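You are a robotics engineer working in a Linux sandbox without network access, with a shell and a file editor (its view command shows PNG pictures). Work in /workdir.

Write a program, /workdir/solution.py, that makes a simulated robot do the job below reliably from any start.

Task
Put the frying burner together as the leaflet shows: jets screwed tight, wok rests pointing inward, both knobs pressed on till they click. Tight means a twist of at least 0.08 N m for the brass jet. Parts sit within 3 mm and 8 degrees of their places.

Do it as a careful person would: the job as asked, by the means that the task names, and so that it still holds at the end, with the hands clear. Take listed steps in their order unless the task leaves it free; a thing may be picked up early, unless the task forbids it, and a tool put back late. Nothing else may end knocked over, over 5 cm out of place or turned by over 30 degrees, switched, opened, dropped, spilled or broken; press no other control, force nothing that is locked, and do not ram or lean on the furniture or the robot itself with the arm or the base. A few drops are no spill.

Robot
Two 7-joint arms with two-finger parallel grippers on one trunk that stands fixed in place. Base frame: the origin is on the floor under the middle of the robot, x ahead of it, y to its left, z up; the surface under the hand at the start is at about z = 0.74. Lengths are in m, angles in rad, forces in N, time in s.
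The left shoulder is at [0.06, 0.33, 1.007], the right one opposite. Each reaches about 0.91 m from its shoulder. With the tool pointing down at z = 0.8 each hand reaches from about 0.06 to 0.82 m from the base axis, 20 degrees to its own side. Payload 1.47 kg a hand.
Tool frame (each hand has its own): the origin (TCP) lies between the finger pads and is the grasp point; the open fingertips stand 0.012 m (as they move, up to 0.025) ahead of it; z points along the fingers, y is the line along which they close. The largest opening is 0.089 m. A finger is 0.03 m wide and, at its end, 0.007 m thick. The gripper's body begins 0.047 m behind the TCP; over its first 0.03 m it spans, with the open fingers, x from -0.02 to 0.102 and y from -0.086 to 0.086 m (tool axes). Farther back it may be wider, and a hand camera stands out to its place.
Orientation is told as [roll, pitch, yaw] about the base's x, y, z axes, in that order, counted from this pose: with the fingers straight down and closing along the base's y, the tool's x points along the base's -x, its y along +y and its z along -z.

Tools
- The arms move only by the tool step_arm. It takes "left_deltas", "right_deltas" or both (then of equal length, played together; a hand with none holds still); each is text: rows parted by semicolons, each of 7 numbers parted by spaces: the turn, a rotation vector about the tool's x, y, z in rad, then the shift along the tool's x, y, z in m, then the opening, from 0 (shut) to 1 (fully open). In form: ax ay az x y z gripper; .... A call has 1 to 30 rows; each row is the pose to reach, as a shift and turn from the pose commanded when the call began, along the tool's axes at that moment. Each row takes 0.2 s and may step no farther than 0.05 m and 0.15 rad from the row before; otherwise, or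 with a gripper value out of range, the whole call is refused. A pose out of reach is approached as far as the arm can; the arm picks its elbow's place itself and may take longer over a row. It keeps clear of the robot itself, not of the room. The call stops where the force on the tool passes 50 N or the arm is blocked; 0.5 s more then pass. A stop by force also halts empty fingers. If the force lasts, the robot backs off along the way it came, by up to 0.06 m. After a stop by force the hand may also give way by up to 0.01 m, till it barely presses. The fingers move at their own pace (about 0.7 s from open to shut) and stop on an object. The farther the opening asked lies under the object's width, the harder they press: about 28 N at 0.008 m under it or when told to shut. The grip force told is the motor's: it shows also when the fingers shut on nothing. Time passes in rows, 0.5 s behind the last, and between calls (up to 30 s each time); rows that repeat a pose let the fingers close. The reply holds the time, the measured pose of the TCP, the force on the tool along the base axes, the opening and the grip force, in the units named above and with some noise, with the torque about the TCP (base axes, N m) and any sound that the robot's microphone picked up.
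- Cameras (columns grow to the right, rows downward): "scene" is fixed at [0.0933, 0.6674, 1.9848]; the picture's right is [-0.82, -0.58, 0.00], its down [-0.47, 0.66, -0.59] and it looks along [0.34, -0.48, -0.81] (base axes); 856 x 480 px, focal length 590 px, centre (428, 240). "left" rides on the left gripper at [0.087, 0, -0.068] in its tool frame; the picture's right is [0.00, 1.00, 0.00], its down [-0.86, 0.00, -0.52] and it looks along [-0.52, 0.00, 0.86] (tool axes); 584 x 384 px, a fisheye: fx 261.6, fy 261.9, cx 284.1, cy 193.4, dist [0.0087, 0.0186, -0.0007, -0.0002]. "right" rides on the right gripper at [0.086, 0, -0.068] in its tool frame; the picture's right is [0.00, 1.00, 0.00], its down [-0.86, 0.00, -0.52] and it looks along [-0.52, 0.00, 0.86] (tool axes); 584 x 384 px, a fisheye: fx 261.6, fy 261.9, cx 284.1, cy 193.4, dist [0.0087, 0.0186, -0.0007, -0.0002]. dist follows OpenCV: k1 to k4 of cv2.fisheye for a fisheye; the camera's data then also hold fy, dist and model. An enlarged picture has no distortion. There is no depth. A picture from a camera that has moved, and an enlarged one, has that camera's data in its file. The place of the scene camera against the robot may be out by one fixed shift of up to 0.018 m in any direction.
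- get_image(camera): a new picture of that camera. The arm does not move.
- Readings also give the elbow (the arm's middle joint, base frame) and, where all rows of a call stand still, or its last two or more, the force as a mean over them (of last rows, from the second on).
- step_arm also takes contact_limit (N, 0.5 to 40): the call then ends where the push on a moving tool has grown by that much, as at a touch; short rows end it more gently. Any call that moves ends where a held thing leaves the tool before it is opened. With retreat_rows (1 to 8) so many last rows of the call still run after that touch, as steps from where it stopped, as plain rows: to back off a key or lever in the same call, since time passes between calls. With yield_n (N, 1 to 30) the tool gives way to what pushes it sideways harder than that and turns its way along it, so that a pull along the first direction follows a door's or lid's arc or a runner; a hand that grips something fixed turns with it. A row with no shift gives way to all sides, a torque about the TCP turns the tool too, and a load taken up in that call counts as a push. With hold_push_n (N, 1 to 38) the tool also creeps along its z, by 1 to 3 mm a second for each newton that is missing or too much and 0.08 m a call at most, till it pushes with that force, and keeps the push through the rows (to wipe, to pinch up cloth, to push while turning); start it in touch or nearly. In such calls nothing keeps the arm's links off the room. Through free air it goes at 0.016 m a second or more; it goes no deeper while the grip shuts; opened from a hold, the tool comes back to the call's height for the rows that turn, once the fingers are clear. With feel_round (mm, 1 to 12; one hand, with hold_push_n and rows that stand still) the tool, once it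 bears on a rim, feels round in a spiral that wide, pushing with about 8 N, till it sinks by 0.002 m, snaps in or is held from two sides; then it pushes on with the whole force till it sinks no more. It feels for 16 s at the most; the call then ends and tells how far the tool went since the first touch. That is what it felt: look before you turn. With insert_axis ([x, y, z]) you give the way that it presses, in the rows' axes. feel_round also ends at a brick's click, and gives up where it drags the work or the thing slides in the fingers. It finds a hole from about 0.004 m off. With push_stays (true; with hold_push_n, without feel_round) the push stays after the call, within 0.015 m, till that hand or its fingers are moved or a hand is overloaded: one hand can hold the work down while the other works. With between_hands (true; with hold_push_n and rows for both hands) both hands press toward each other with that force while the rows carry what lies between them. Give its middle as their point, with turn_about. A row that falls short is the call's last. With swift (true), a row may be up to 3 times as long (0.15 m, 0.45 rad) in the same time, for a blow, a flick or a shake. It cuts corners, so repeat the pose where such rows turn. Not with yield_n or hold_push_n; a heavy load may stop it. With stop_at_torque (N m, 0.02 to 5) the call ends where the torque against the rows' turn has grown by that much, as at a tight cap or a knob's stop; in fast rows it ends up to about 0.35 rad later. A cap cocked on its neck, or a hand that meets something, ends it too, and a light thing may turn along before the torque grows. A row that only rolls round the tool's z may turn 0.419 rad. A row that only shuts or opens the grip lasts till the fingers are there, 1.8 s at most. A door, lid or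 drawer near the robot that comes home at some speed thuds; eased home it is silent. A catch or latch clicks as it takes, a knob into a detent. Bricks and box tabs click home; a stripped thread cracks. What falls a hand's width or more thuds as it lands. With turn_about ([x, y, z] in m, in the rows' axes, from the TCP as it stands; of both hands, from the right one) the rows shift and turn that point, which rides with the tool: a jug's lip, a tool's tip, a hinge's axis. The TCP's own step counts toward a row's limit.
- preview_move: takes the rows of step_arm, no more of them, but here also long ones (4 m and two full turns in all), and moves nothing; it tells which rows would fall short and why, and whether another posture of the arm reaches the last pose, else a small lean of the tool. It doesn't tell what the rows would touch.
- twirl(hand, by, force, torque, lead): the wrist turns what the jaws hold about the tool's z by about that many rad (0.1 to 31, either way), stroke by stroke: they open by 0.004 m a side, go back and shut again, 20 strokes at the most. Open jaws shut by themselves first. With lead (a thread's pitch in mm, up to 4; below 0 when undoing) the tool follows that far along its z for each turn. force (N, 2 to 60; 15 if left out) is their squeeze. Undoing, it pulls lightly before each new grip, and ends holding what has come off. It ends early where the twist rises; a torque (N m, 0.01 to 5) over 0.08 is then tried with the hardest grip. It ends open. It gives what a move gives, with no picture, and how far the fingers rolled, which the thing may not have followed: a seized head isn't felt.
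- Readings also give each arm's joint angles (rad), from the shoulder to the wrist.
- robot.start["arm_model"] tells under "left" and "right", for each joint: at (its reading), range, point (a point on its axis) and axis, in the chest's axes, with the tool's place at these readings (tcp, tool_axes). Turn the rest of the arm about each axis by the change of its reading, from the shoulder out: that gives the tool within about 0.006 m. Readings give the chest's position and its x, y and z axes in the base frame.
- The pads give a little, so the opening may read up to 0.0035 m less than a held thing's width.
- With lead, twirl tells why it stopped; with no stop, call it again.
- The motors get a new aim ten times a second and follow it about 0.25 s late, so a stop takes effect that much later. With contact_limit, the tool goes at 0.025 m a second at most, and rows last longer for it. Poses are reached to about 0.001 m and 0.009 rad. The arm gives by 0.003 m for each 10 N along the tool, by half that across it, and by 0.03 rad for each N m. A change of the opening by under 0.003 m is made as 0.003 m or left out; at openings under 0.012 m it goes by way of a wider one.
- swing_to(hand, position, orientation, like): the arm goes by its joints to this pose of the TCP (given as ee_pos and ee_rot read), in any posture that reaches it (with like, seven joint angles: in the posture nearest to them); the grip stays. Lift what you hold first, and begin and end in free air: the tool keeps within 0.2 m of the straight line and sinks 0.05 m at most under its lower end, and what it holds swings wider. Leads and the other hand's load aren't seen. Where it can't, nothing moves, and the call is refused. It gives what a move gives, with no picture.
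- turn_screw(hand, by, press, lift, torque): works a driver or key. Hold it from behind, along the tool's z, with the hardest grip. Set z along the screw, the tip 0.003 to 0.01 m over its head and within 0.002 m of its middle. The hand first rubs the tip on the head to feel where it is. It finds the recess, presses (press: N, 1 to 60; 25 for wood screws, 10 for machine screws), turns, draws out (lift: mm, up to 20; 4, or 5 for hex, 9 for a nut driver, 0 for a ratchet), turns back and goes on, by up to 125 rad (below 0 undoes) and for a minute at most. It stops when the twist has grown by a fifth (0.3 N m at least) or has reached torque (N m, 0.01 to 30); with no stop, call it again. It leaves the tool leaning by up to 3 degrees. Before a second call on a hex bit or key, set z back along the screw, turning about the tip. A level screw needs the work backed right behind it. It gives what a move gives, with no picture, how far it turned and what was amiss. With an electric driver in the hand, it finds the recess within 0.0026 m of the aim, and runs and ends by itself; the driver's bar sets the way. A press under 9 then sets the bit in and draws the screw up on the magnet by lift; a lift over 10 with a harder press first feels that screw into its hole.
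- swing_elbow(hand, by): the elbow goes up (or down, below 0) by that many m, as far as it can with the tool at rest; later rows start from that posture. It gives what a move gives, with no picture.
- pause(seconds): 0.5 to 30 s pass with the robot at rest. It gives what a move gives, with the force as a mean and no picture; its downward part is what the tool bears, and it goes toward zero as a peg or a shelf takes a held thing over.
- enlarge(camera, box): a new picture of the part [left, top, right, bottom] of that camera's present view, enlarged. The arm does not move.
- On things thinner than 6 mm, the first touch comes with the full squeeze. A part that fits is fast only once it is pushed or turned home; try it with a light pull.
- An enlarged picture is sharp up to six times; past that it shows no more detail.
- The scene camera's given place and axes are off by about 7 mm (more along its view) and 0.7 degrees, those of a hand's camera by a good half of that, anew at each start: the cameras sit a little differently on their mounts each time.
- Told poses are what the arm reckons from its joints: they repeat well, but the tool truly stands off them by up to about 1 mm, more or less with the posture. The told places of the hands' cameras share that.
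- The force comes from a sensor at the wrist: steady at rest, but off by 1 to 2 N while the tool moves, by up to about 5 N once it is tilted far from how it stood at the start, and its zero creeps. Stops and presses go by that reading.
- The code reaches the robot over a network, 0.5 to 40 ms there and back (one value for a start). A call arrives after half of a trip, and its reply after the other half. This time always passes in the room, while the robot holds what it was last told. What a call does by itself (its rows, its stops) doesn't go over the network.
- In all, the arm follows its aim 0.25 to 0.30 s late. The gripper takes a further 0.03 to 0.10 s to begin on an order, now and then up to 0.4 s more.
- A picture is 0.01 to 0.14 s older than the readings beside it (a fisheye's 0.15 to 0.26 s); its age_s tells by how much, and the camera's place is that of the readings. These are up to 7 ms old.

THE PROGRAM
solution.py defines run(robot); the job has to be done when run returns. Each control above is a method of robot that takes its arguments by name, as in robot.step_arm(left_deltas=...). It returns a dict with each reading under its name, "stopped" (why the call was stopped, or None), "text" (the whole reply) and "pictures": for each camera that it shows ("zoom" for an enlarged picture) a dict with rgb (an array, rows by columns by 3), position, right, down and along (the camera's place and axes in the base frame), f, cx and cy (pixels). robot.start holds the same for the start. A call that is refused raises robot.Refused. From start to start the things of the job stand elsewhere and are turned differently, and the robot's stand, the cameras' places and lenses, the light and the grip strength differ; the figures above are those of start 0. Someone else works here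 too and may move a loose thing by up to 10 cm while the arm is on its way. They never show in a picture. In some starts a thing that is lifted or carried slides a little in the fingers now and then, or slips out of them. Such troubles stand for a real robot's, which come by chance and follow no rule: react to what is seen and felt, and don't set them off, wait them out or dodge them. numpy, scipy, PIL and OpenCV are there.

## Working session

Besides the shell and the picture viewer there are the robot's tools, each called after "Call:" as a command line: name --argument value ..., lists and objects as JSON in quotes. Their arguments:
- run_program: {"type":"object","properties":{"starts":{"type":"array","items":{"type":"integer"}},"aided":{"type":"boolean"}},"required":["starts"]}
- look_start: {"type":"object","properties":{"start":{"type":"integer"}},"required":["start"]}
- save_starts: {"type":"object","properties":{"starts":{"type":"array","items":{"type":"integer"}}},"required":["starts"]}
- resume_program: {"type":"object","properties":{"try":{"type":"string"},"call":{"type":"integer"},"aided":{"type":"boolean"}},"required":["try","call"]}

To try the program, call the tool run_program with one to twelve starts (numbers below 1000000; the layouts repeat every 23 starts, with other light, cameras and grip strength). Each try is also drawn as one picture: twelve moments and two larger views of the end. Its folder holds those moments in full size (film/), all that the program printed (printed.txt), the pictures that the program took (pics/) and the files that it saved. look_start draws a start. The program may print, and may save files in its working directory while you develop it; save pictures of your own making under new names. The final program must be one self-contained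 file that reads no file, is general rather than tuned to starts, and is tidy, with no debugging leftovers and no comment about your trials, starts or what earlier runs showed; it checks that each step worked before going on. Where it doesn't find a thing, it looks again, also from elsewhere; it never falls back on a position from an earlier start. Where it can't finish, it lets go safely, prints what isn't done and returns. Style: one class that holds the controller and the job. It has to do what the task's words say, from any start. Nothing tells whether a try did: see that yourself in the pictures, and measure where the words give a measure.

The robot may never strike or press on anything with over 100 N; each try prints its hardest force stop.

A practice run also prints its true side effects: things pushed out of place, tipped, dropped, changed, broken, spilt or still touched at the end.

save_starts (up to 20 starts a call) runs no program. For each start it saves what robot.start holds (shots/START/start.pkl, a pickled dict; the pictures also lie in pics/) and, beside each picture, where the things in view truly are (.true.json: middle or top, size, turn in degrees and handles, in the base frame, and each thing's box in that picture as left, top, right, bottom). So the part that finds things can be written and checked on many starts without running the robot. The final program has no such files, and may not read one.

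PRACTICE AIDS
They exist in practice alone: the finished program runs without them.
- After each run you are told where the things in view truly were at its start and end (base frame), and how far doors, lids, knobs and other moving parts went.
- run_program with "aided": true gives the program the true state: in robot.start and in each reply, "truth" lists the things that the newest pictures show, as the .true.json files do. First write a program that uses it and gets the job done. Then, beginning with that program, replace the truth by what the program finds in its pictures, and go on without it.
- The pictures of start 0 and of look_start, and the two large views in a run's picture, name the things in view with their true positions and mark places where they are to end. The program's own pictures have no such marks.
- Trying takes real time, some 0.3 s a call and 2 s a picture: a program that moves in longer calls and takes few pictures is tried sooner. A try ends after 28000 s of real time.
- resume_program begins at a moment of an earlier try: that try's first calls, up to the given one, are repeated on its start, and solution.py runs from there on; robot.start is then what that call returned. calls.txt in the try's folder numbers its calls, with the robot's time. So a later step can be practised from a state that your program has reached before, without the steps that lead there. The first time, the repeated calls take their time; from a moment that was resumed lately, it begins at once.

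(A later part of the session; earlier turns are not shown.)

Call:
run_program --starts '[59,60,61,62,63,64,65,66,67,68,70,71]'

```text
start 59: the program ran to its end; ended at 1424 s after 951 calls; force stops 0; side effects: none; picture: runs/030_start59/film.png
truly, at the start (base frame, m): fibre seal middle [0.47, -0.227, 0.744], turned 180.0 degrees; burner head middle [0.587, 0.178, 0.766], turned 120.0 degrees; flame spreader middle [0.429, 0.023, 0.755], turned -98.0 degrees; wind shield middle [0.663, 0.411, 0.76], turned -156.0 degrees; wok rest middle [0.464, -0.413, 0.781], turned 148.0 degrees; wok rest middle [0.764, -0.17, 0.781], turned -96.0 degrees; wok rest middle [0.773, -0.33, 0.781], turned 176.0 degrees; wok rest middle [0.68, -0.346, 0.781], turned 51.0 degrees; brass jet middle [0.684, -0.178, 0.755], turned -65.0 degrees; brass jet middle [0.568, -0.274, 0.763], turned 5.0 degrees; brass jet middle [0.538, -0.108, 0.755], turned -46.0 degrees; brass jet middle [0.806, -0.484, 0.755], turned -108.0 degrees; brass jet middle [0.427, -0.313, 0.755], turned -40.0 degrees; brass jet middle [0.394, -0.16, 0.755], turned -63.0 degrees; red valve knob middle [0.798, -0.259, 0.756], turned 126.0 degrees; black valve knob middle [0.461, 0.152, 0.756], turned 113.0 degrees
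truly, at the end (base frame, m): burner head middle [0.715, -0.02, 0.824], turned 89.0 degrees; flame spreader middle [0.716, -0.02, 0.849], turned -115.0 degrees; wind shield middle [0.716, -0.02, 0.81], turned 115.0 degrees; wok rest middle [0.777, -0.082, 0.831], turned -45.0 degrees; wok rest middle [0.653, -0.082, 0.831], turned -135.0 degrees; wok rest middle [0.653, 0.042, 0.831], turned 135.0 degrees; wok rest middle [0.778, 0.043, 0.831], turned 45.0 degrees; brass jet middle [0.749, -0.041, 0.828], turned -37.0 degrees; brass jet middle [0.714, -0.06, 0.828], turned 56.0 degrees; brass jet middle [0.716, 0.02, 0.828], turned 27.0 degrees; brass jet middle [0.75, -0.001, 0.828], turned -63.0 degrees; brass jet middle [0.68, -0.039, 0.828], turned -7.0 degrees; brass jet middle [0.681, 0.001, 0.828], turned -8.0 degrees; black valve knob middle [0.567, -0.047, 0.792], turned 129.0 degrees; jet rack middle [0.581, -0.309, 0.748], turned -92.0 degrees
Setback: the shield is not where it was.
The burner is put together.

start 60: the program ran to its end; ended at 1110 s after 847 calls; force stops 0; side effects: none; picture: runs/030_start60/film.png
truly, at the start (base frame, m): fibre seal middle [0.654, 0.388, 0.744], turned 52.0 degrees; burner head middle [0.569, 0.236, 0.766], turned -20.0 degrees; flame spreader middle [0.377, 0.236, 0.755], turned -117.0 degrees; wind shield middle [0.812, 0.388, 0.76], turned -15.0 degrees; wok rest middle [0.615, -0.167, 0.781], turned -92.0 degrees; wok rest middle [0.661, -0.415, 0.781], turned 16.0 degrees; wok rest middle [0.676, -0.272, 0.781], turned 138.0 degrees; wok rest middle [0.804, -0.23, 0.781], turned -103.0 degrees; brass jet middle [0.737, -0.247, 0.755], turned 18.0 degrees; brass jet middle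 [0.613, -0.273, 0.755], turned 13.0 degrees; brass jet middle [0.436, -0.27, 0.755], turned -177.0 degrees; brass jet middle [0.534, 0.122, 0.755], turned 51.0 degrees; brass jet middle [0.476, -0.166, 0.755], turned -8.0 degrees; brass jet middle [0.518, -0.133, 0.755], turned -46.0 degrees; red valve knob middle [0.356, -0.299, 0.756], turned -161.0 degrees; black valve knob middle [0.431, 0.043, 0.756], turned -82.0 degrees
truly, at the end (base frame, m): burner head middle [0.666, -0.02, 0.824], turned -30.0 degrees; flame spreader middle [0.666, -0.019, 0.849], turned -147.0 degrees; wind shield middle [0.666, -0.02, 0.81], turned -43.0 degrees; wok rest middle [0.728, -0.082, 0.831], turned -45.0 degrees; wok rest middle [0.727, 0.043, 0.831], turned 44.0 degrees; wok rest middle [0.603, 0.042, 0.831], turned 135.0 degrees; wok rest middle [0.603, -0.082, 0.831], turned -135.0 degrees; brass jet middle [0.665, 0.02, 0.828], turned 19.0 degrees; brass jet middle [0.631, -0.04, 0.828], turned 41.0 degrees; brass jet middle [0.666, -0.06, 0.828], turned -137.0 degrees; brass jet middle [0.7, 0.0, 0.828], turned 78.0 degrees; brass jet middle [0.7, -0.04, 0.828], turned -29.0 degrees; brass jet middle [0.631, 0.0, 0.828], turned -63.0 degrees; red valve knob middle [0.517, 0.007, 0.792], turned -101.0 degrees; black valve knob middle [0.517, -0.047, 0.792], turned -53.0 degrees; jet rack middle [0.53, -0.275, 0.748], turned -90.0 degrees
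The burner is put together.

start 61: the program ran to its end; ended at 1265 s after 906 calls; force stops 0; side effects: none; picture: runs/030_start61/film.png
truly, at the start (base frame, m): fibre seal middle [0.412, 0.141, 0.744], turned -173.0 degrees; burner head middle [0.787, 0.127, 0.766], turned -82.0 degrees; flame spreader middle [0.587, 0.058, 0.755], turned 83.0 degrees; wind shield middle [0.719, 0.319, 0.76], turned -126.0 degrees; wok rest middle [0.845, -0.533, 0.781], turned -119.0 degrees; wok rest middle [0.439, -0.434, 0.781], turned 76.0 degrees; wok rest middle [0.663, -0.588, 0.781], turned 81.0 degrees; wok rest middle [0.818, -0.313, 0.781], turned 71.0 degrees; brass jet middle [0.568, -0.034, 0.755], turned -162.0 degrees; brass jet middle [0.664, -0.47, 0.755], turned 149.0 degrees; brass jet middle [0.712, -0.282, 0.755], turned 180.0 degrees; brass jet middle [0.682, -0.401, 0.755], turned 143.0 degrees; brass jet middle [0.444, -0.282, 0.755], turned 3.0 degrees; brass jet middle [0.687, -0.322, 0.755], turned -13.0 degrees; red valve knob middle [0.42, -0.172, 0.756], turned 20.0 degrees; black valve knob middle [0.427, -0.082, 0.756], turned 147.0 degrees
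truly, at the end (base frame, m): burner head middle [0.715, -0.12, 0.824], turned -150.0 degrees; flame spreader middle [0.716, -0.12, 0.849], turned 63.0 degrees; wind shield middle [0.715, -0.119, 0.81], turned -152.0 degrees; wok rest middle [0.653, -0.182, 0.831], turned -135.0 degrees; wok rest middle [0.777, -0.181, 0.831], turned -45.0 degrees; wok rest middle [0.778, -0.057, 0.831], turned 46.0 degrees; wok rest middle [0.653, -0.057, 0.831], turned 135.0 degrees; brass jet middle [0.681, -0.1, 0.828], turned -124.0 degrees; brass jet middle [0.715, -0.08, 0.828], turned -140.0 degrees; brass jet middle [0.681, -0.14, 0.828], turned 148.0 degrees; brass jet middle [0.75, -0.1, 0.828], turned 166.0 degrees; brass jet middle [0.716, -0.16, 0.828], turned 51.0 degrees; brass jet middle [0.75, -0.14, 0.828], turned -44.0 degrees; red valve knob middle [0.567, -0.093, 0.792], turned -12.0 degrees; black valve knob middle [0.567, -0.147, 0.792], turned 176.0 degrees; jet rack middle [0.58, -0.375, 0.748], turned -90.0 degrees
Setback: the jet is not where it was.
The burner is put together.

start 62: the program ran to its end; ended at 1118 s after 863 calls; force stops 0; side effects: none; picture: runs/030_start62/film.png
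truly, at the start (base frame, m): fibre seal middle [0.44, 0.066, 0.744], turned -54.0 degrees; burner head middle [0.682, 0.161, 0.766], turned 137.0 degrees; flame spreader middle [0.426, 0.362, 0.755], turned 92.0 degrees; wind shield middle [0.735, 0.385, 0.76], turned 93.0 degrees; wok rest middle [0.615, -0.277, 0.781], turned -108.0 degrees; wok rest middle [0.734, -0.209, 0.781], turned 152.0 degrees; wok rest middle [0.44, -0.429, 0.781], turned 78.0 degrees; wok rest middle [0.594, -0.38, 0.781], turned 4.0 degrees; brass jet middle [0.69, -0.413, 0.755], turned 13.0 degrees; brass jet middle [0.738, -0.287, 0.755], turned 91.0 degrees; brass jet middle [0.649, -0.204, 0.755], turned -47.0 degrees; brass jet middle [0.319, -0.125, 0.755], turned -39.0 degrees; brass jet middle [0.511, -0.154, 0.755], turned 96.0 degrees; brass jet middle [0.424, -0.046, 0.755], turned -116.0 degrees; red valve knob middle [0.443, -0.241, 0.756], turned 161.0 degrees; black valve knob middle [0.45, 0.26, 0.756], turned 39.0 degrees
truly, at the end (base frame, m): burner head middle [0.665, -0.02, 0.824], turned 149.0 degrees; flame spreader middle [0.665, -0.021, 0.849], turned 149.0 degrees; wind shield middle [0.665, -0.02, 0.81], turned 15.0 degrees; wok rest middle [0.602, -0.082, 0.831], turned -135.0 degrees; wok rest middle [0.603, 0.042, 0.831], turned 136.0 degrees; wok rest middle [0.727, 0.043, 0.831], turned 45.0 degrees; wok rest middle [0.728, -0.082, 0.831], turned -45.0 degrees; brass jet middle [0.665, -0.06, 0.828], turned 85.0 degrees; brass jet middle [0.631, 0.001, 0.828], turned 129.0 degrees; brass jet middle [0.666, 0.02, 0.828], turned -2.0 degrees; brass jet middle [0.63, -0.039, 0.828], turned -49.0 degrees; brass jet middle [0.7, -0.041, 0.828],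 turned 80.0 degrees; brass jet middle [0.7, -0.001, 0.828], turned -64.0 degrees; red valve knob middle [0.517, 0.007, 0.792], turned -135.0 degrees; black valve knob middle [0.517, -0.047, 0.792], turned -22.0 degrees; jet rack middle [0.53, -0.275, 0.748], turned -90.0 degrees
The burner is put together.

start 63: the program ran to its end; ended at 1037 s after 840 calls; force stops 0; side effects: none; picture: runs/030_start63/film.png
truly, at the start (base frame, m): fibre seal middle [0.5, 0.262, 0.744], turned 75.0 degrees; burner head middle [0.728, 0.085, 0.766], turned 122.0 degrees; flame spreader middle [0.499, 0.057, 0.755], turned 93.0 degrees; wind shield middle [0.7, 0.287, 0.76], turned -121.0 degrees; wok rest middle [0.413, -0.492, 0.781], turned 55.0 degrees; wok rest middle [0.771, -0.284, 0.781], turned -112.0 degrees; wok rest middle [0.754, -0.511, 0.781], turned 27.0 degrees; wok rest middle [0.654, -0.276, 0.781], turned -13.0 degrees; brass jet middle [0.563, -0.268, 0.755], turned 51.0 degrees; brass jet middle [0.477, -0.491, 0.755], turned 3.0 degrees; brass jet middle [0.624, -0.42, 0.755], turned -31.0 degrees; brass jet middle [0.555, -0.569, 0.755], turned 27.0 degrees; brass jet middle [0.737, -0.45, 0.755], turned 10.0 degrees; brass jet middle [0.728, -0.352, 0.755], turned 96.0 degrees; red valve knob middle [0.637, -0.37, 0.756], turned 97.0 degrees; black valve knob middle [0.425, -0.039, 0.756], turned 126.0 degrees
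truly, at the end (base frame, m): burner head middle [0.665, -0.12, 0.824], turned 90.0 degrees; flame spreader middle [0.666, -0.12, 0.849], turned 76.0 degrees; wind shield middle [0.666, -0.12, 0.81], turned -104.0 degrees; wok rest middle [0.728, -0.182, 0.831], turned -45.0 degrees; wok rest middle [0.603, -0.182, 0.831], turned -135.0 degrees; wok rest middle [0.603, -0.057, 0.831], turned 135.0 degrees; wok rest middle [0.728, -0.057, 0.831], turned 44.0 degrees; brass jet middle [0.631, -0.14, 0.828], turned 56.0 degrees; brass jet middle [0.7, -0.141, 0.828], turned -2.0 degrees; brass jet middle [0.666, -0.08, 0.828], turned -8.0 degrees; brass jet middle [0.7, -0.101, 0.828], turned 70.0 degrees; brass jet middle [0.631, -0.1, 0.828], turned 26.0 degrees; brass jet middle [0.665, -0.16, 0.828], turned 147.0 degrees; red valve knob middle [0.517, -0.093, 0.792], turned 85.0 degrees; black valve knob middle [0.517, -0.147, 0.792], turned -160.0 degrees; jet rack middle [0.53, -0.375, 0.748], turned -90.0 degrees
Setback: the black knob is not where it was.
The burner is put together.

start 64: the program ran to its end; ended at 1216 s after 895 calls; force stops 0; side effects: none; picture: runs/030_start64/film.png
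truly, at the start (base frame, m): fibre seal middle [0.488, 0.314, 0.744], turned 113.0 degrees; burner head middle [0.693, 0.158, 0.766], turned -88.0 degrees; flame spreader middle [0.407, 0.083, 0.755], turned 174.0 degrees; wind shield middle [0.811, 0.468, 0.76], turned -148.0 degrees; wok rest middle [0.494, -0.086, 0.781], turned 63.0 degrees; wok rest middle [0.662, -0.175, 0.781], turned 96.0 degrees; wok rest middle [0.604, -0.105, 0.781], turned -40.0 degrees; wok rest middle [0.612, -0.35, 0.781], turned 0.0 degrees; brass jet middle [0.687, -0.271, 0.755], turned -99.0 degrees; brass jet middle [0.716, -0.11, 0.755], turned 61.0 degrees; brass jet middle [0.708, -0.192, 0.755], turned -12.0 degrees; brass jet middle [0.705, -0.381, 0.755], turned -91.0 degrees; brass jet middle [0.553, -0.331, 0.755], turned 97.0 degrees; brass jet middle [0.578, -0.418, 0.755], turned -175.0 degrees; red valve knob middle [0.367, -0.246, 0.756], turned 45.0 degrees; black valve knob middle [0.6, 0.441, 0.756], turned -164.0 degrees
truly, at the end (base frame, m): burner head middle [0.665, 0.03, 0.824], turned -89.0 degrees; flame spreader middle [0.666, 0.03, 0.849], turned 159.0 degrees; wind shield middle [0.665, 0.03, 0.81], turned -104.0 degrees; wok rest middle [0.727, -0.032, 0.831], turned -45.0 degrees; wok rest middle [0.603, -0.032, 0.831], turned -135.0 degrees; wok rest middle [0.728, 0.092, 0.831], turned 45.0 degrees; wok rest middle [0.603, 0.093, 0.831], turned 135.0 degrees; brass jet middle [0.7, 0.051, 0.828], turned -69.0 degrees; brass jet middle [0.631, 0.009, 0.828], turned 179.0 degrees; brass jet middle [0.63, 0.049, 0.828], turned 1.0 degrees; brass jet middle [0.701, 0.011, 0.828], turned -77.0 degrees; brass jet middle [0.666, -0.01, 0.828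], turned 137.0 degrees; brass jet middle [0.664, 0.07, 0.828], turned -109.0 degrees; red valve knob middle [0.517, 0.057, 0.792], turned 94.0 degrees; black valve knob middle [0.517, 0.003, 0.792], turned 113.0 degrees
The burner is put together.

start 65: the program ran to its end; ended at 1139 s after 891 calls; force stops 0; side effects: none; picture: runs/030_start65/film.png
truly, at the start (base frame, m): fibre seal middle [0.576, 0.249, 0.744], turned 25.0 degrees; burner head middle [0.613, 0.132, 0.766], turned 106.0 degrees; flame spreader middle [0.512, 0.012, 0.755], turned -41.0 degrees; wind shield middle [0.733, 0.403, 0.76], turned 17.0 degrees; wok rest middle [0.642, -0.255, 0.781], turned 130.0 degrees; wok rest middle [0.481, -0.46, 0.781], turned 166.0 degrees; wok rest middle [0.645, -0.43, 0.781], turned -166.0 degrees; wok rest middle [0.703, -0.283, 0.781], turned 76.0 degrees; brass jet middle [0.672, -0.495, 0.755], turned 26.0 degrees; brass jet middle [0.591, -0.479, 0.755], turned 71.0 degrees; brass jet middle [0.482, -0.258, 0.763], turned -99.0 degrees; brass jet middle [0.444, -0.357, 0.755], turned 4.0 degrees; brass jet middle [0.649, -0.371, 0.755], turned 5.0 degrees; brass jet middle [0.457, -0.314, 0.748], turned -90.0 degrees; red valve knob middle [0.418, -0.236, 0.756], turned -163.0 degrees; black valve knob middle [0.482, 0.294, 0.756], turned -141.0 degrees
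truly, at the end (base frame, m): burner head middle [0.666, -0.07, 0.824], turned 90.0 degrees; flame spreader middle [0.666, -0.069, 0.849], turned -70.0 degrees; wind shield middle [0.665, -0.07, 0.81], turned -72.0 degrees; wok rest middle [0.603, -0.008, 0.831], turned 135.0 degrees; wok rest middle [0.603, -0.132, 0.831], turned -135.0 degrees; brass jet middle [0.665, -0.03, 0.828], turned 151.0 degrees; brass jet middle [0.631, -0.09, 0.828], turned -75.0 degrees; brass jet middle [0.7, -0.089, 0.828], turned -12.0 degrees; brass jet middle [0.666, -0.11, 0.828], turned 0.0 degrees; brass jet middle [0.631, -0.05, 0.828], turned -152.0 degrees; red valve knob middle [0.517, -0.043, 0.792], turned -115.0 degrees; black valve knob middle [0.517, -0.097, 0.792], turned 159.0 degrees; jet rack middle [0.531, -0.32, 0.748], turned -88.0 degrees; sambal cup middle [0.475, 0.845, 0.757], turned -90.0 degrees
The burner is put together.

start 66: the program ran to its end; ended at 1061 s after 830 calls; force stops 0; side effects: none; picture: runs/030_start66/film.png
truly, at the start (base frame, m): fibre seal middle [0.465, 0.332, 0.744], turned -164.0 degrees; burner head middle [0.643, 0.133, 0.766], turned -171.0 degrees; flame spreader middle [0.465, 0.229, 0.755], turned -21.0 degrees; wind shield middle [0.714, 0.348, 0.76], turned 71.0 degrees; wok rest middle [0.36, -0.339, 0.781], turned 6.0 degrees; wok rest middle [0.672, -0.241, 0.781], turned 74.0 degrees; wok rest middle [0.545, -0.469, 0.781], turned -137.0 degrees; wok rest middle [0.769, -0.303, 0.781], turned -82.0 degrees; brass jet middle [0.396, -0.217, 0.755], turned -78.0 degrees; brass jet middle [0.401, 0.039, 0.755], turned -6.0 degrees; brass jet middle [0.383, -0.107, 0.755], turned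 -136.0 degrees; brass jet middle [0.724, -0.306, 0.755], turned 155.0 degrees; brass jet middle [0.447, -0.125, 0.755], turned -29.0 degrees; brass jet middle [0.665, -0.42, 0.755], turned -18.0 degrees; red valve knob middle [0.489, -0.191, 0.756], turned 162.0 degrees; black valve knob middle [0.531, 0.184, 0.756], turned -172.0 degrees
truly, at the end (base frame, m): burner head middle [0.665, -0.07, 0.824], turned 149.0 degrees; flame spreader middle [0.666, -0.07, 0.849], turned -54.0 degrees; wind shield middle [0.666, -0.07, 0.81], turned -9.0 degrees; wok rest middle [0.603, -0.008, 0.831], turned 135.0 degrees; wok rest middle [0.728, -0.007, 0.831], turned 45.0 degrees; wok rest middle [0.727, -0.131, 0.831], turned -45.0 degrees; wok rest middle [0.603, -0.132, 0.831], turned -135.0 degrees; brass jet middle [0.63, -0.09, 0.828], turned -60.0 degrees; brass jet middle [0.7, -0.051, 0.828], turned -50.0 degrees; brass jet middle [0.631, -0.05, 0.828], turned -165.0 degrees; brass jet middle [0.665, -0.11, 0.828], turned -147.0 degrees; brass jet middle [0.666, -0.03, 0.828], turned 21.0 degrees; brass jet middle [0.7, -0.091, 0.828], turned -34.0 degrees; red valve knob middle [0.517, -0.043, 0.792], turned 179.0 degrees; black valve knob middle [0.517, -0.097, 0.792], turned 132.0 degrees; jet rack middle [0.53, -0.325, 0.748], turned -90.0 degrees
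Setback: the jet is not where it was.
The burner is put together.

start 67: the program ran to its end; ended at 1152 s after 936 calls; force stops 0; side effects: none; picture: runs/030_start67/film.png
truly, at the start (base frame, m): fibre seal middle [0.425, -0.155, 0.744], turned 171.0 degrees; burner head middle [0.705, 0.097, 0.766], turned 2.0 degrees; flame spreader middle [0.514, 0.091, 0.755], turned -28.0 degrees; wind shield middle [0.638, 0.348, 0.76], turned 102.0 degrees; wok rest middle [0.536, -0.258, 0.781], turned -40.0 degrees; wok rest middle [0.643, -0.392, 0.781], turned -109.0 degrees; wok rest middle [0.628, -0.289, 0.781], turned 93.0 degrees; wok rest middle [0.834, -0.465, 0.781], turned 2.0 degrees; brass jet middle [0.411, -0.352, 0.755], turned -150.0 degrees; brass jet middle [0.567, -0.492, 0.755], turned 53.0 degrees; brass jet middle [0.64, -0.45, 0.755], turned -116.0 degrees; brass jet middle [0.747, -0.463, 0.755], turned 42.0 degrees; brass jet middle [0.776, -0.403, 0.755], turned 33.0 degrees; brass jet middle [0.415, -0.086, 0.755], turned -42.0 degrees; red valve knob middle [0.398, -0.519, 0.756], turned 32.0 degrees; black valve knob middle [0.502, 0.195, 0.756], turned -10.0 degrees
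truly, at the end (base frame, m): burner head middle [0.665, -0.119, 0.824], turned -31.0 degrees; flame spreader middle [0.665, -0.119, 0.849], turned -61.0 degrees; wind shield middle [0.665, -0.119, 0.81], turned 118.0 degrees; wok rest middle [0.728, -0.057, 0.831], turned 45.0 degrees; wok rest middle [0.727, -0.182, 0.831], turned -45.0 degrees; wok rest middle [0.604, -0.058, 0.831], turned 135.0 degrees; wok rest middle [0.603, -0.182, 0.831], turned -136.0 degrees; brass jet middle [0.631, -0.099, 0.828], turned -136.0 degrees; brass jet middle [0.699, -0.14, 0.828], turned 48.0 degrees; brass jet middle [0.664, -0.159, 0.828], turned -126.0 degrees; brass jet middle [0.666, -0.079, 0.828], turned 13.0 degrees; brass jet middle [0.63, -0.139, 0.828], turned 57.0 degrees; brass jet middle [0.7, -0.1, 0.828], turned -61.0 degrees; red valve knob middle [0.517, -0.093, 0.792], turned 48.0 degrees; black valve knob middle [0.517, -0.147, 0.792], turned 2.0 degrees; jet rack middle [0.53, -0.375, 0.748], turned -90.0 degrees
Setback: the jet is not between the fingers.
The burner is put together.

start 68: the program ran to its end; ended at 1223 s after 909 calls; force stops 0; side effects: none; picture: runs/030_start68/film.png
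truly, at the start (base frame, m): fibre seal middle [0.423, 0.315, 0.744], turned -114.0 degrees; burner head middle [0.713, 0.268, 0.766], turned -76.0 degrees; flame spreader middle [0.582, 0.398, 0.755], turned 44.0 degrees; wind shield middle [0.739, 0.456, 0.76], turned 120.0 degrees; wok rest middle [0.522, 0.163, 0.781], turned 134.0 degrees; wok rest middle [0.711, -0.272, 0.781], turned -14.0 degrees; wok rest middle [0.465, -0.354, 0.781], turned 26.0 degrees; wok rest middle [0.735, -0.186, 0.781], turned -115.0 degrees; brass jet middle [0.455, -0.028, 0.755], turned 5.0 degrees; brass jet middle [0.43, -0.195, 0.755], turned -115.0 degrees; brass jet middle [0.749, -0.057, 0.755], turned 172.0 degrees; brass jet middle [0.371, -0.295, 0.755], turned 148.0 degrees; brass jet middle [0.626, -0.28, 0.755], turned -173.0 degrees; brass jet middle [0.651, -0.344, 0.755], turned -93.0 degrees; red valve knob middle [0.538, 0.232, 0.756], turned 78.0 degrees; black valve knob middle [0.416, 0.169, 0.756], turned -153.0 degrees
truly, at the end (base frame, m): burner head middle [0.666, 0.08, 0.824], turned -89.0 degrees; flame spreader middle [0.666, 0.08, 0.849], turned 16.0 degrees; wind shield middle [0.665, 0.08, 0.81], turned 78.0 degrees; wok rest middle [0.727, 0.142, 0.831], turned 44.0 degrees; wok rest middle [0.604, 0.018, 0.831], turned -135.0 degrees; wok rest middle [0.603, 0.143, 0.831], turned 135.0 degrees; wok rest middle [0.727, 0.017, 0.831], turned -45.0 degrees; brass jet middle [0.7, 0.101, 0.828], turned 64.0 degrees; brass jet middle [0.701, 0.061, 0.828], turned -89.0 degrees; brass jet middle [0.631, 0.06, 0.828], turned 165.0 degrees; brass jet middle [0.665, 0.12, 0.828], turned -177.0 degrees; brass jet middle [0.631, 0.1, 0.828],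 turned -164.0 degrees; brass jet middle [0.666, 0.04, 0.828], turned -19.0 degrees; red valve knob middle [0.517, 0.107, 0.792], turned 63.0 degrees; black valve knob middle [0.517, 0.053, 0.792], turned 167.0 degrees
The burner is put together.

start 70: the program ran to its end; ended at 1251 s after 907 calls; force stops 0; side effects: none; picture: runs/030_start70/film.png
truly, at the start (base frame, m): fibre seal middle [0.42, 0.004, 0.744], turned 41.0 degrees; burner head middle [0.675, 0.193, 0.766], turned 32.0 degrees; flame spreader middle [0.375, 0.097, 0.755], turned -36.0 degrees; wind shield middle [0.733, 0.408, 0.76], turned 54.0 degrees; wok rest middle [0.711, -0.405, 0.781], turned 12.0 degrees; wok rest middle [0.379, -0.212, 0.781], turned 4.0 degrees; wok rest middle [0.623, -0.488, 0.781], turned 101.0 degrees; wok rest middle [0.812, -0.34, 0.781], turned 102.0 degrees; brass jet middle [0.411, -0.162, 0.755], turned -178.0 degrees; brass jet middle [0.489, -0.251, 0.755], turned -120.0 degrees; brass jet middle [0.573, -0.17, 0.763], turned 82.0 degrees; brass jet middle [0.615, -0.274, 0.763], turned 148.0 degrees; brass jet middle [0.467, 0.022, 0.749], turned 131.0 degrees; brass jet middle [0.718, -0.277, 0.755], turned -168.0 degrees; red valve knob middle [0.619, -0.334, 0.756], turned 140.0 degrees; black valve knob middle [0.529, 0.132, 0.756], turned -31.0 degrees
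truly, at the end (base frame, m): burner head middle [0.665, -0.02, 0.824], turned 31.0 degrees; flame spreader middle [0.666, -0.02, 0.849], turned -64.0 degrees; wind shield middle [0.665, -0.02, 0.81], turned -34.0 degrees; wok rest middle [0.727, 0.043, 0.831], turned 44.0 degrees; wok rest middle [0.603, 0.043, 0.831], turned 135.0 degrees; wok rest middle [0.727, -0.082, 0.831], turned -46.0 degrees; wok rest middle [0.602, -0.082, 0.831], turned -135.0 degrees; brass jet middle [0.63, -0.001, 0.828], turned 112.0 degrees; brass jet middle [0.665, 0.02, 0.828], turned -75.0 degrees; brass jet middle [0.7, 0.0, 0.828], turned 97.0 degrees; brass jet middle [0.666, -0.06, 0.828], turned -164.0 degrees; brass jet middle [0.631, -0.041, 0.828], turned -137.0 degrees; brass jet middle [0.7, -0.04, 0.828], turned -167.0 degrees; red valve knob middle [0.517, 0.007, 0.792], turned 132.0 degrees; black valve knob middle [0.517, -0.047, 0.792], turned -4.0 degrees
Setback: the red knob is not where it was.
The burner is put together.

start 71: the program ran to its end; ended at 1504 s after 1006 calls; force stops 0; side effects: none; picture: runs/030_start71/film.png
truly, at the start (base frame, m): fibre seal middle [0.456, 0.086, 0.744], turned -121.0 degrees; burner head middle [0.723, 0.218, 0.766], turned -84.0 degrees; flame spreader middle [0.513, 0.251, 0.755], turned -98.0 degrees; wind shield middle [0.627, 0.438, 0.76], turned 90.0 degrees; wok rest middle [0.725, -0.258, 0.781], turned -153.0 degrees; wok rest middle [0.586, -0.381, 0.781], turned 28.0 degrees; wok rest middle [0.807, -0.334, 0.781], turned 45.0 degrees; wok rest middle [0.779, -0.166, 0.781], turned -97.0 degrees; brass jet middle [0.584, -0.097, 0.755], turned -66.0 degrees; brass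 jet middle [0.523, -0.152, 0.755], turned -116.0 degrees; brass jet middle [0.487, -0.279, 0.755], turned 81.0 degrees; brass jet middle [0.499, -0.07, 0.755], turned -1.0 degrees; brass jet middle [0.581, -0.26, 0.763], turned 163.0 degrees; brass jet middle [0.631, -0.107, 0.748], turned 120.0 degrees; red valve knob middle [0.389, -0.036, 0.756], turned -151.0 degrees; black valve knob middle [0.444, 0.212, 0.756], turned 128.0 degrees
truly, at the end (base frame, m): burner head middle [0.715, 0.03, 0.824], turned -89.0 degrees; flame spreader middle [0.716, 0.03, 0.849], turned -142.0 degrees; wind shield middle [0.716, 0.03, 0.81], turned 92.0 degrees; wok rest middle [0.653, -0.033, 0.831], turned -136.0 degrees; wok rest middle [0.653, 0.093, 0.831], turned 136.0 degrees; wok rest middle [0.778, 0.093, 0.831], turned 45.0 degrees; wok rest middle [0.778, -0.032, 0.831], turned -45.0 degrees; brass jet middle [0.749, 0.051, 0.828], turned -28.0 degrees; brass jet middle [0.714, 0.07, 0.828], turned -113.0 degrees; brass jet middle [0.68, 0.049, 0.828], turned 134.0 degrees; brass jet middle [0.75, 0.011, 0.828], turned 26.0 degrees; brass jet middle [0.716, -0.01, 0.828], turned -142.0 degrees; brass jet middle [0.681, 0.009, 0.828], turned -71.0 degrees; red valve knob middle [0.567, 0.057, 0.792], turned -128.0 degrees; black valve knob middle [0.567, 0.003, 0.792], turned 82.0 degrees
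The burner is put together.
```

```bash
cd /workdir && cmp solution.py dev/final_0740.py; cat dev/endshots.py dev/near_view.py; python3 dev/endshots.py 030
```

```text
import sys, glob, os, re
from PIL import Image, ImageDraw
run=sys.argv[1]
dirs=sorted(glob.glob(f'runs/{run}_start*'), key=lambda d:int(d.split('start')[1]))
tiles=[]
for d in dirs:
    fs=[f for f in glob.glob(d+'/pics/*.png') if 'zoom' not in f and 'scene' not in f]
    fs.sort(key=lambda f:int(os.path.basename(f).split('_')[0]))
    im=Image.open(fs[-1]).convert('RGB')
    ImageDraw.Draw(im).text((5,5),d+' '+os.path.basename(fs[-1]),fill=(255,255,0))
    tiles.append(im.resize((500,329)))
W=3; H=(len(tiles)+W-1)//W
M=Image.new('RGB',(500*W,329*H))
for i,t in enumerate(tiles): M.paste(t,(i%W*500,i//W*329))
M.save('/tmp/end.png')
import sys, glob, os, json, numpy as np
from PIL import Image, ImageDraw
def near(d, target, dist):
    fs=[f for f in glob.glob(d+'/pics/*.json') if 'zoom' not in f and 'scene' not in f]
    fs.sort(key=lambda f:int(os.path.basename(f).split('_')[0]))
    out=[]
    for f in fs:
        j=json.load(open(f)); v=np.array(target)-j['position']; n=np.linalg.norm(v); v/=n
        if n<dist and np.degrees(np.arccos(v@j['along']))<22: out.append(f)
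    return out[-1].replace('.json','.png')
cases=eval(sys.argv[1])
M=Image.new('RGB',(584*2,384*((len(cases)+1)//2)))
for i,(d,t,fr) in enumerate(cases):
    f=near(d,t,fr); im=Image.open(f).convert('RGB'); im=im.point(lambda v:int(255*(v/255)**0.7))
    ImageDraw.Draw(im).text((5,5),f,fill=(255,255,0)); M.paste(im,(i%2*584,i//2*384))
M.save('/tmp/v.png')
```

View /tmp/end.png

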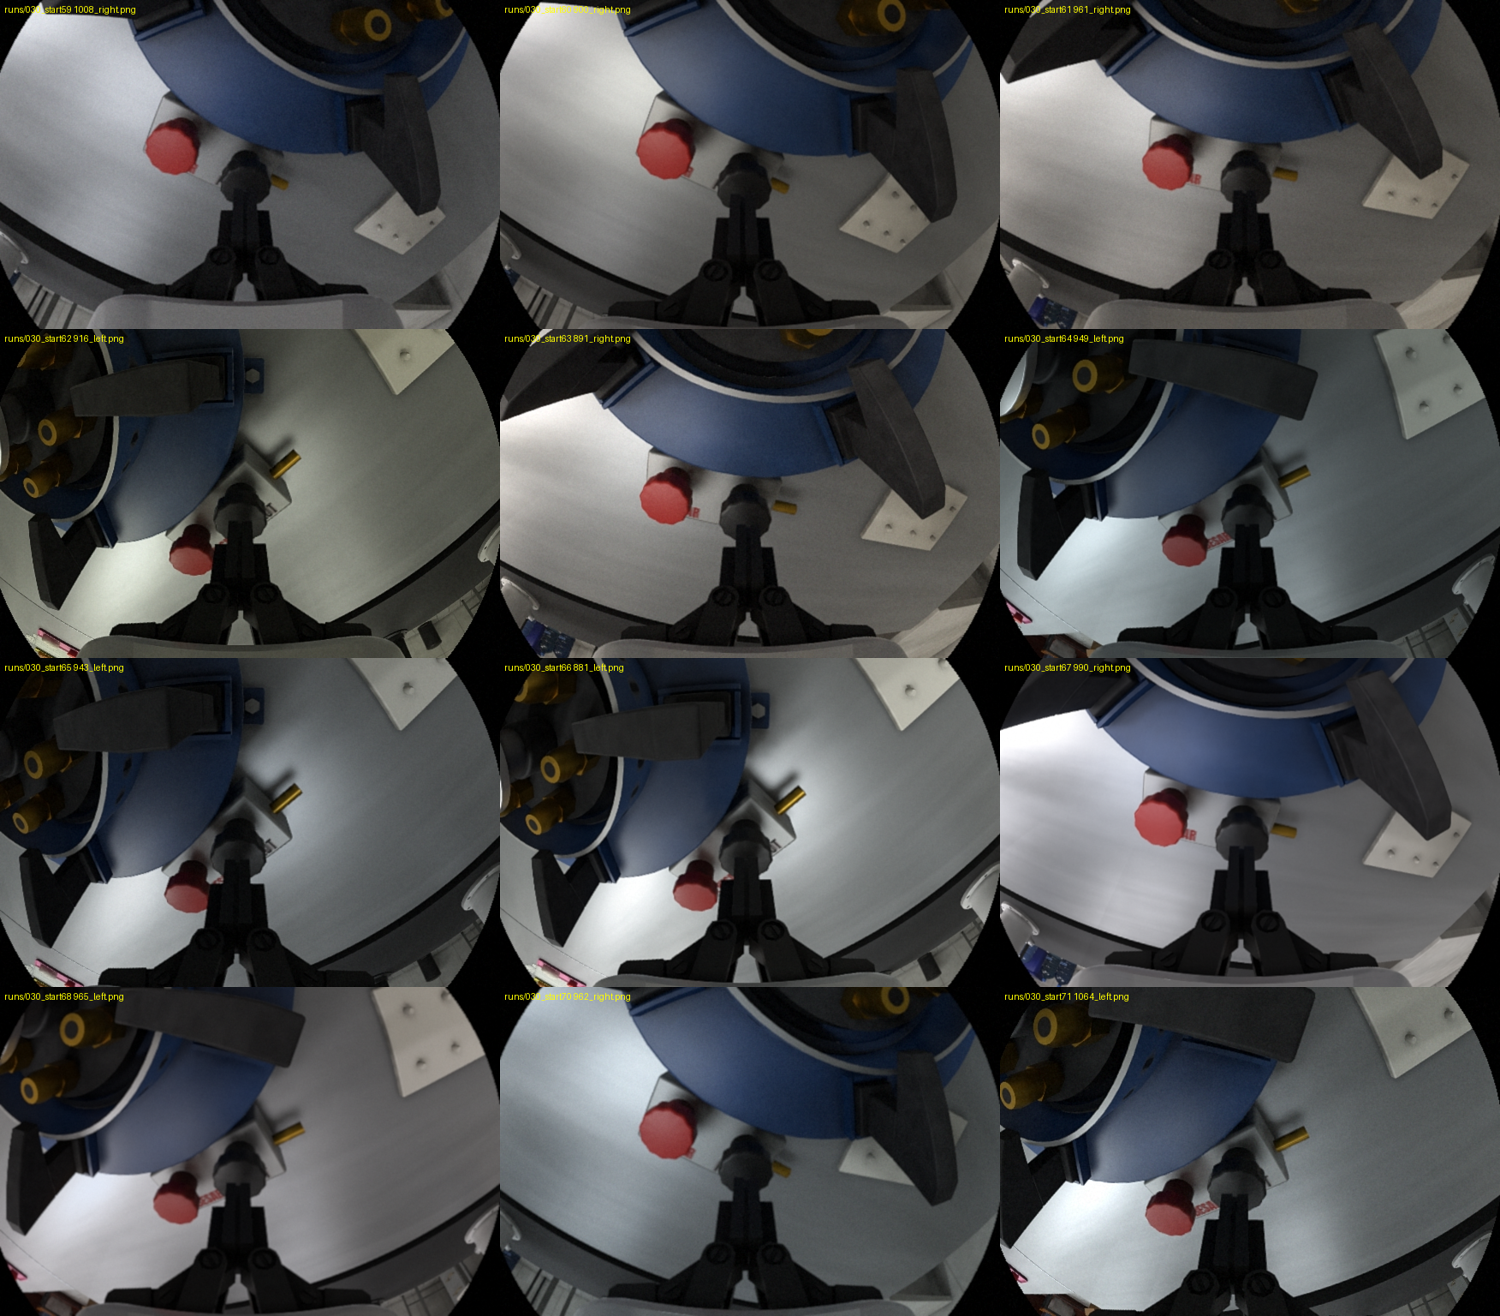

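```bash
cd /workdir && python3 dev/near_view.py "[('runs/030_start65',(0.727,-0.008,0.83),0.22),('runs/030_start65',(0.727,-0.132,0.83),0.22),('runs/030_start65',(0.70,-0.05,0.83),0.25),('runs/030_start65',(0.665,-0.07,0.83),0.25)]"; cat dev/src/75_fasten.py | grep -v '# DEV' | sed -n 1,150p; ls runs/030_start65 runs/030_start65/film | head -30
```

```text
    # ------------------------------------------------------------------ screwing and pressing

    def swept(self, axis, grip, angles, heights=0.0):
        """The tool's poses as it turns clockwise round an upright axis, raised by some heights."""
        return np.array([self.frame(axis + (0, 0, height), -angle) @ grip
                         for angle, height in zip(*np.broadcast_arrays(angles, heights))])

    def stroke_plans(self, jet, hold, enough):
        """Ways to turn a jet on its stud, by strokes that are no longer than is enough; the best first."""
        relief, plans, angles = self.relief(jet), [], np.arange(0, 4 * np.pi, STROKE_STEP)
        for hand, lean in product(HANDS, np.arange(-5, 6) / 10):
            grip = self.grip_pose((0, 0, hold.height + 0.0045), 0.016, 0.0045 - 0.004 * abs(lean), lean)
            poses = self.swept(jet.pose[:3, 3], grip, angles)
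            costs = self.crowding(relief, poses, 0.016, (hold.room - 0.016) / 2) + self.strain(hand, relief, poses)
            for run in np.split(np.arange(len(angles)), np.flatnonzero(np.isinf(costs))):
                if len(run) > 6:
                    first, last = angles[run[[1, -1]]]
                    span = min(last - first, enough)
                    merit = min(last - first, 1.2 * enough) - 4 * abs(lean) - 0.3 * costs[run[1:]].mean()
                    plans.append(Record(hand=hand, grip=self.frame(yaw=(span - first - last) / 2) @ grip, span=span,
                                        swift=not lean, merit=merit + 0.7 * (hand == self.active)))
        return sorted(plans, key=lambda plan: -plan.merit)

    def reach_round(self, jet, seat, hold, enough):
        """Brings open fingers round a jet on its stud; gives the plan for the strokes."""
        for plan in self.stroke_plans(jet, hold, enough)[:8]:
            self.use(plan.hand)
            stroke = self.swept(jet.pose[:3, 3], plan.grip, np.linspace(0, plan.span, 9))
            if (self.travel(plan.hand, self.shifted(stroke[0], z=HOVER), BY_HEXAGON.opening)
                    and self.reaches(plan.hand, *stroke)):
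                self.measure_host(seat, self.look(plan.hand, self.corners(seat.host)))
                jet.pose = self.shifted(jet.pose, *(self.seat_pose(seat) - jet.pose)[:2, 3])
                start = self.swept(jet.pose[:3, 3], plan.grip, [0])[0]
                self.move(plan.hand, self.shifted(start, z=0.035 - hold.height), stride=0.006, contact_limit=5)
                if self.lower(plan.hand, start) < 0.003:
                    return plan
                self.rise(plan.hand)
        raise RuntimeError('no hand gets round the jet to turn it')

    def grip_jet(self, hand, jet, hold):
        """Shuts the fingers on a jet that stands on its stud, and checks that it is there."""
        if abs(self.set_fingers(hand, 0) - 0.017) > 0.004:
            self.set_fingers(hand, hold.opening)
            self.rise(hand)
            self.lose(jet, 'is not on its stud')

    def twist(self, hand, axis):
        """The torque on the tool about an upright axis, by the latest reading."""
        lever = self.tool(hand)[:3, 3] - axis
        return self.now[hand + '_wrist_torque'][2] + np.cross(lever, self.now[hand + '_contact_force'])[2]

    def run_down(self, jet, seat):
        """Turns a jet down its stud by the barrel, in quick strokes, till it resists."""
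        jet.pose = self.shifted(self.seat_pose(seat), z=seat.proud)
        plan = self.reach_round(jet, seat, BY_BARREL, 2 * np.pi)
        hand, axis = plan.hand, self.seat_pose(seat)[:3, 3]
        angles = np.linspace(0, plan.span, int(plan.span / (STROKE_STEP * (3 if plan.swift else 1))) + 2)
        for _ in range(int(THREAD / plan.span) + 2):
            self.grip_jet(hand, jet, BY_BARREL)
            heights = np.maximum(jet.pose[2, 3] - axis[2] - angles * PITCH / (2 * np.pi), 0)
            stroke = self.swept(axis, plan.grip, angles, heights - 0.0005)
            free = self.play(hand, list(stroke[1:]), swift=plan.swift, stop_at_torque=SNUG)
            self.set_fingers(hand, BY_BARREL.opening)
            if not free:
                break
            jet.pose = self.shifted(jet.pose, z=axis[2] + heights[-1] - jet.pose[2, 3])
            back = list(self.swept(axis, plan.grip, angles[::-1], heights[-1]))
            self.play(hand, back + back[-1:], swift=plan.swift)
        self.rise(hand)

    def tighten(self, jet, seat, needed):
        """Turns a jet on in small steps, by its hexagon if there is room; tells whether it got tight."""
        jet.pose = self.seat_pose(seat)
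        hold = BY_HEXAGON if self.stroke_plans(jet, BY_HEXAGON, LAST_STROKE) else BY_BARREL
        plan = self.reach_round(jet, seat, hold, LAST_STROKE)
        hand, axis = plan.hand, jet.pose[:3, 3]
        self.call('pause', seconds=0.6)
        idle, twist = self.twist(hand, axis), 0
        self.grip_jet(hand, jet, hold)
        for pose in self.swept(axis, plan.grip, np.arange(0.05, plan.span + 0.01, 0.05)):
            self.play(hand, [pose])
            twist = self.twist(hand, axis) - idle
            if twist > needed:
                break
        self.set_fingers(hand, hold.opening)
        self.rise(hand)
        return twist > needed

    def screw(self, jet, seat):
        """Screws a jet down till the wrist shows that it is tight."""
        for needed in TWISTS:
            self.run_down(jet, seat)
            if self.tighten(jet, seat, needed):
                return
        raise RuntimeError('the jet does not get tight')

    def poise(self, relief, poses):
        """Brings shut fingers over the handiest of some poses; gives that pose."""
        costs = {hand: self.crowding(relief, poses, 0, 0.002) + self.strain(hand, relief, poses) + (hand != self.active)
                 for hand in HANDS}
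        hand = min(HANDS, key=lambda hand: costs[hand].min())
        goal = poses[costs[hand].argmin()]
        self.use(hand)
        if np.isinf(costs[hand].min()) or not self.travel(hand, self.shifted(goal, z=0.02), 0):
            raise RuntimeError('the fingers did not get to their place')
        return goal

    def square_head(self, seat):
        """Tightening turns the head to the end of its play: pushes it back to the middle, from between two jets."""
        head = seat.host
        for _ in range(3):
            if abs(self.head_turn(head)) < SQUARE:
                return
            before, gaps = head.pose, self.alike('head', head.pose) @ self.frame(yaw=np.pi / 6)
            between = [gaps @ self.grip_pose((0.046, 0, 0.035), 0, 0, yaw=yaw) for yaw in (0, np.pi)]
            start = self.poise(self.relief(), np.vstack(between))
            hand = self.active
            self.measure_host(seat, self.look(hand, self.corners(head)))
            start, turn = self.follow(head, before, start), self.head_turn(head)
            self.move(hand, self.shifted(start, z=0.015), stride=0.005)
            if self.lower(hand, start) < 0.003:
                axis, push = head.pose[:3, 3], turn + np.sign(turn) * BETWEEN_JETS
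                pushed, free = self.swept(axis, self.shifted(start, *-axis), [push, turn])
                self.move(hand, pushed, stride=0.002, settle=1, contact_limit=12)
                self.move(hand, free, stride=0.004)
            self.rise(hand)
            self.measure_host(seat, self.look(hand, self.corners(head)))

    def press(self, knob, seat):
        """Presses a knob down its stem with the shut fingers, till it clicks."""
        top = self.apply(self.seat_pose(seat), (0, 0, 0.032))
        goal = self.poise(self.relief(knob), np.array([self.grip_pose(top, 0, 0, yaw=yaw) for yaw in ALL_ROUND]))
        hand = self.active
        short, clicked = self.lower(hand, goal), False
        for force in (30, 38) if short < seat.proud + 0.003 else ():
            self.play(hand, [self.aim[hand]] * 6, hold_push_n=force)
            clicked = 'heard' in self.now['text']
            if clicked:
                break
        self.rise(hand)
        if not clicked:
            raise RuntimeError(f'the {knob.kind} does not click')
runs/030_start65:
calls.txt
film
film.png
pics
printed.txt
solution.py

runs/030_start65/film:
00_0s.png
01_35s.png
02_72s.png
03_139s.png
04_196s.png
05_279s.png
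06_390s.png
07_537s.png
08_739s.png
09_865s.png
10_1012s.png
11_1139s.png/workdir/dev/near_view.py:9: RuntimeWarning: invalid value encountered in arccos
  if n<dist and np.degrees(np.arccos(v@j['along']))<22: out.append(f)
```

View /tmp/v.png

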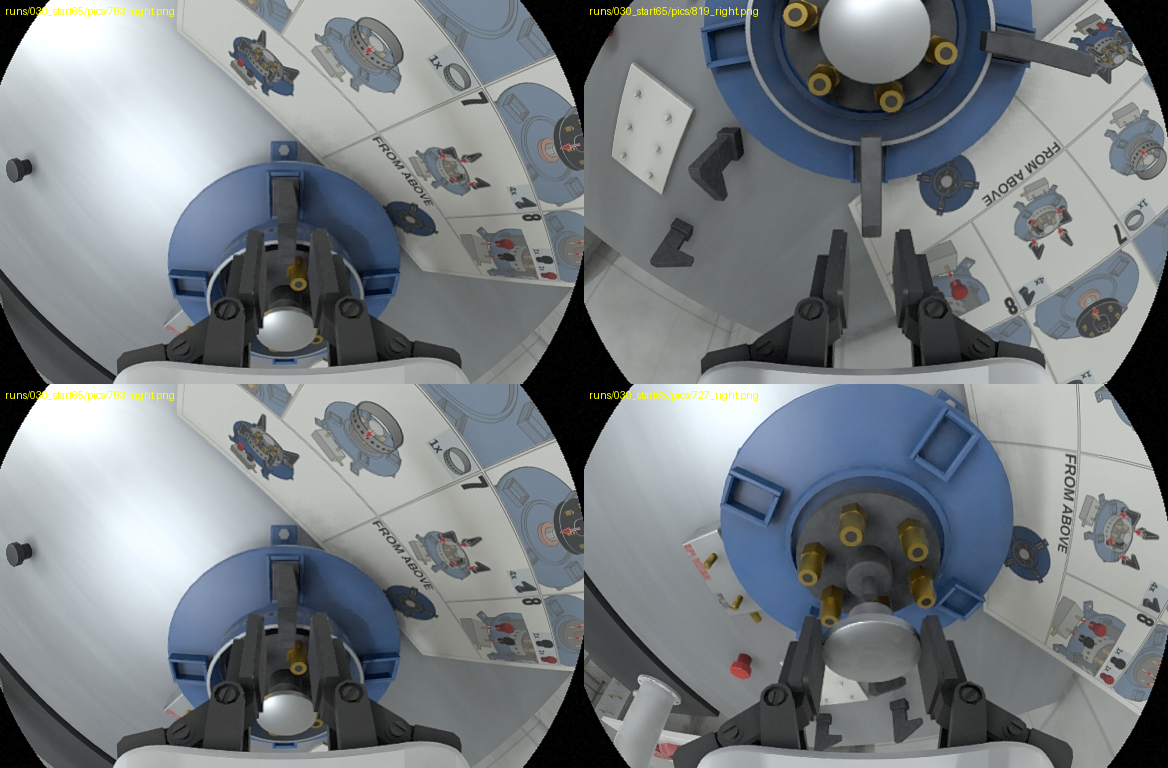

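```bash
cd /workdir && cmp solution.py runs/030_start65/solution.py && echo "solution.py is the file that ran" && grep -n -i -E "#.*(trial|start [0-9]|run [0-9]|debug|todo)" solution.py; cat runs/030_start*/printed.txt | sort | uniq -c
```

```text
solution.py is the file that ran
      1 Setback: the black knob is not where it was.
      1 Setback: the jet is not between the fingers.
      2 Setback: the jet is not where it was.
      1 Setback: the red knob is not where it was.
      1 Setback: the shield is not where it was.
     12 The burner is put together.
```

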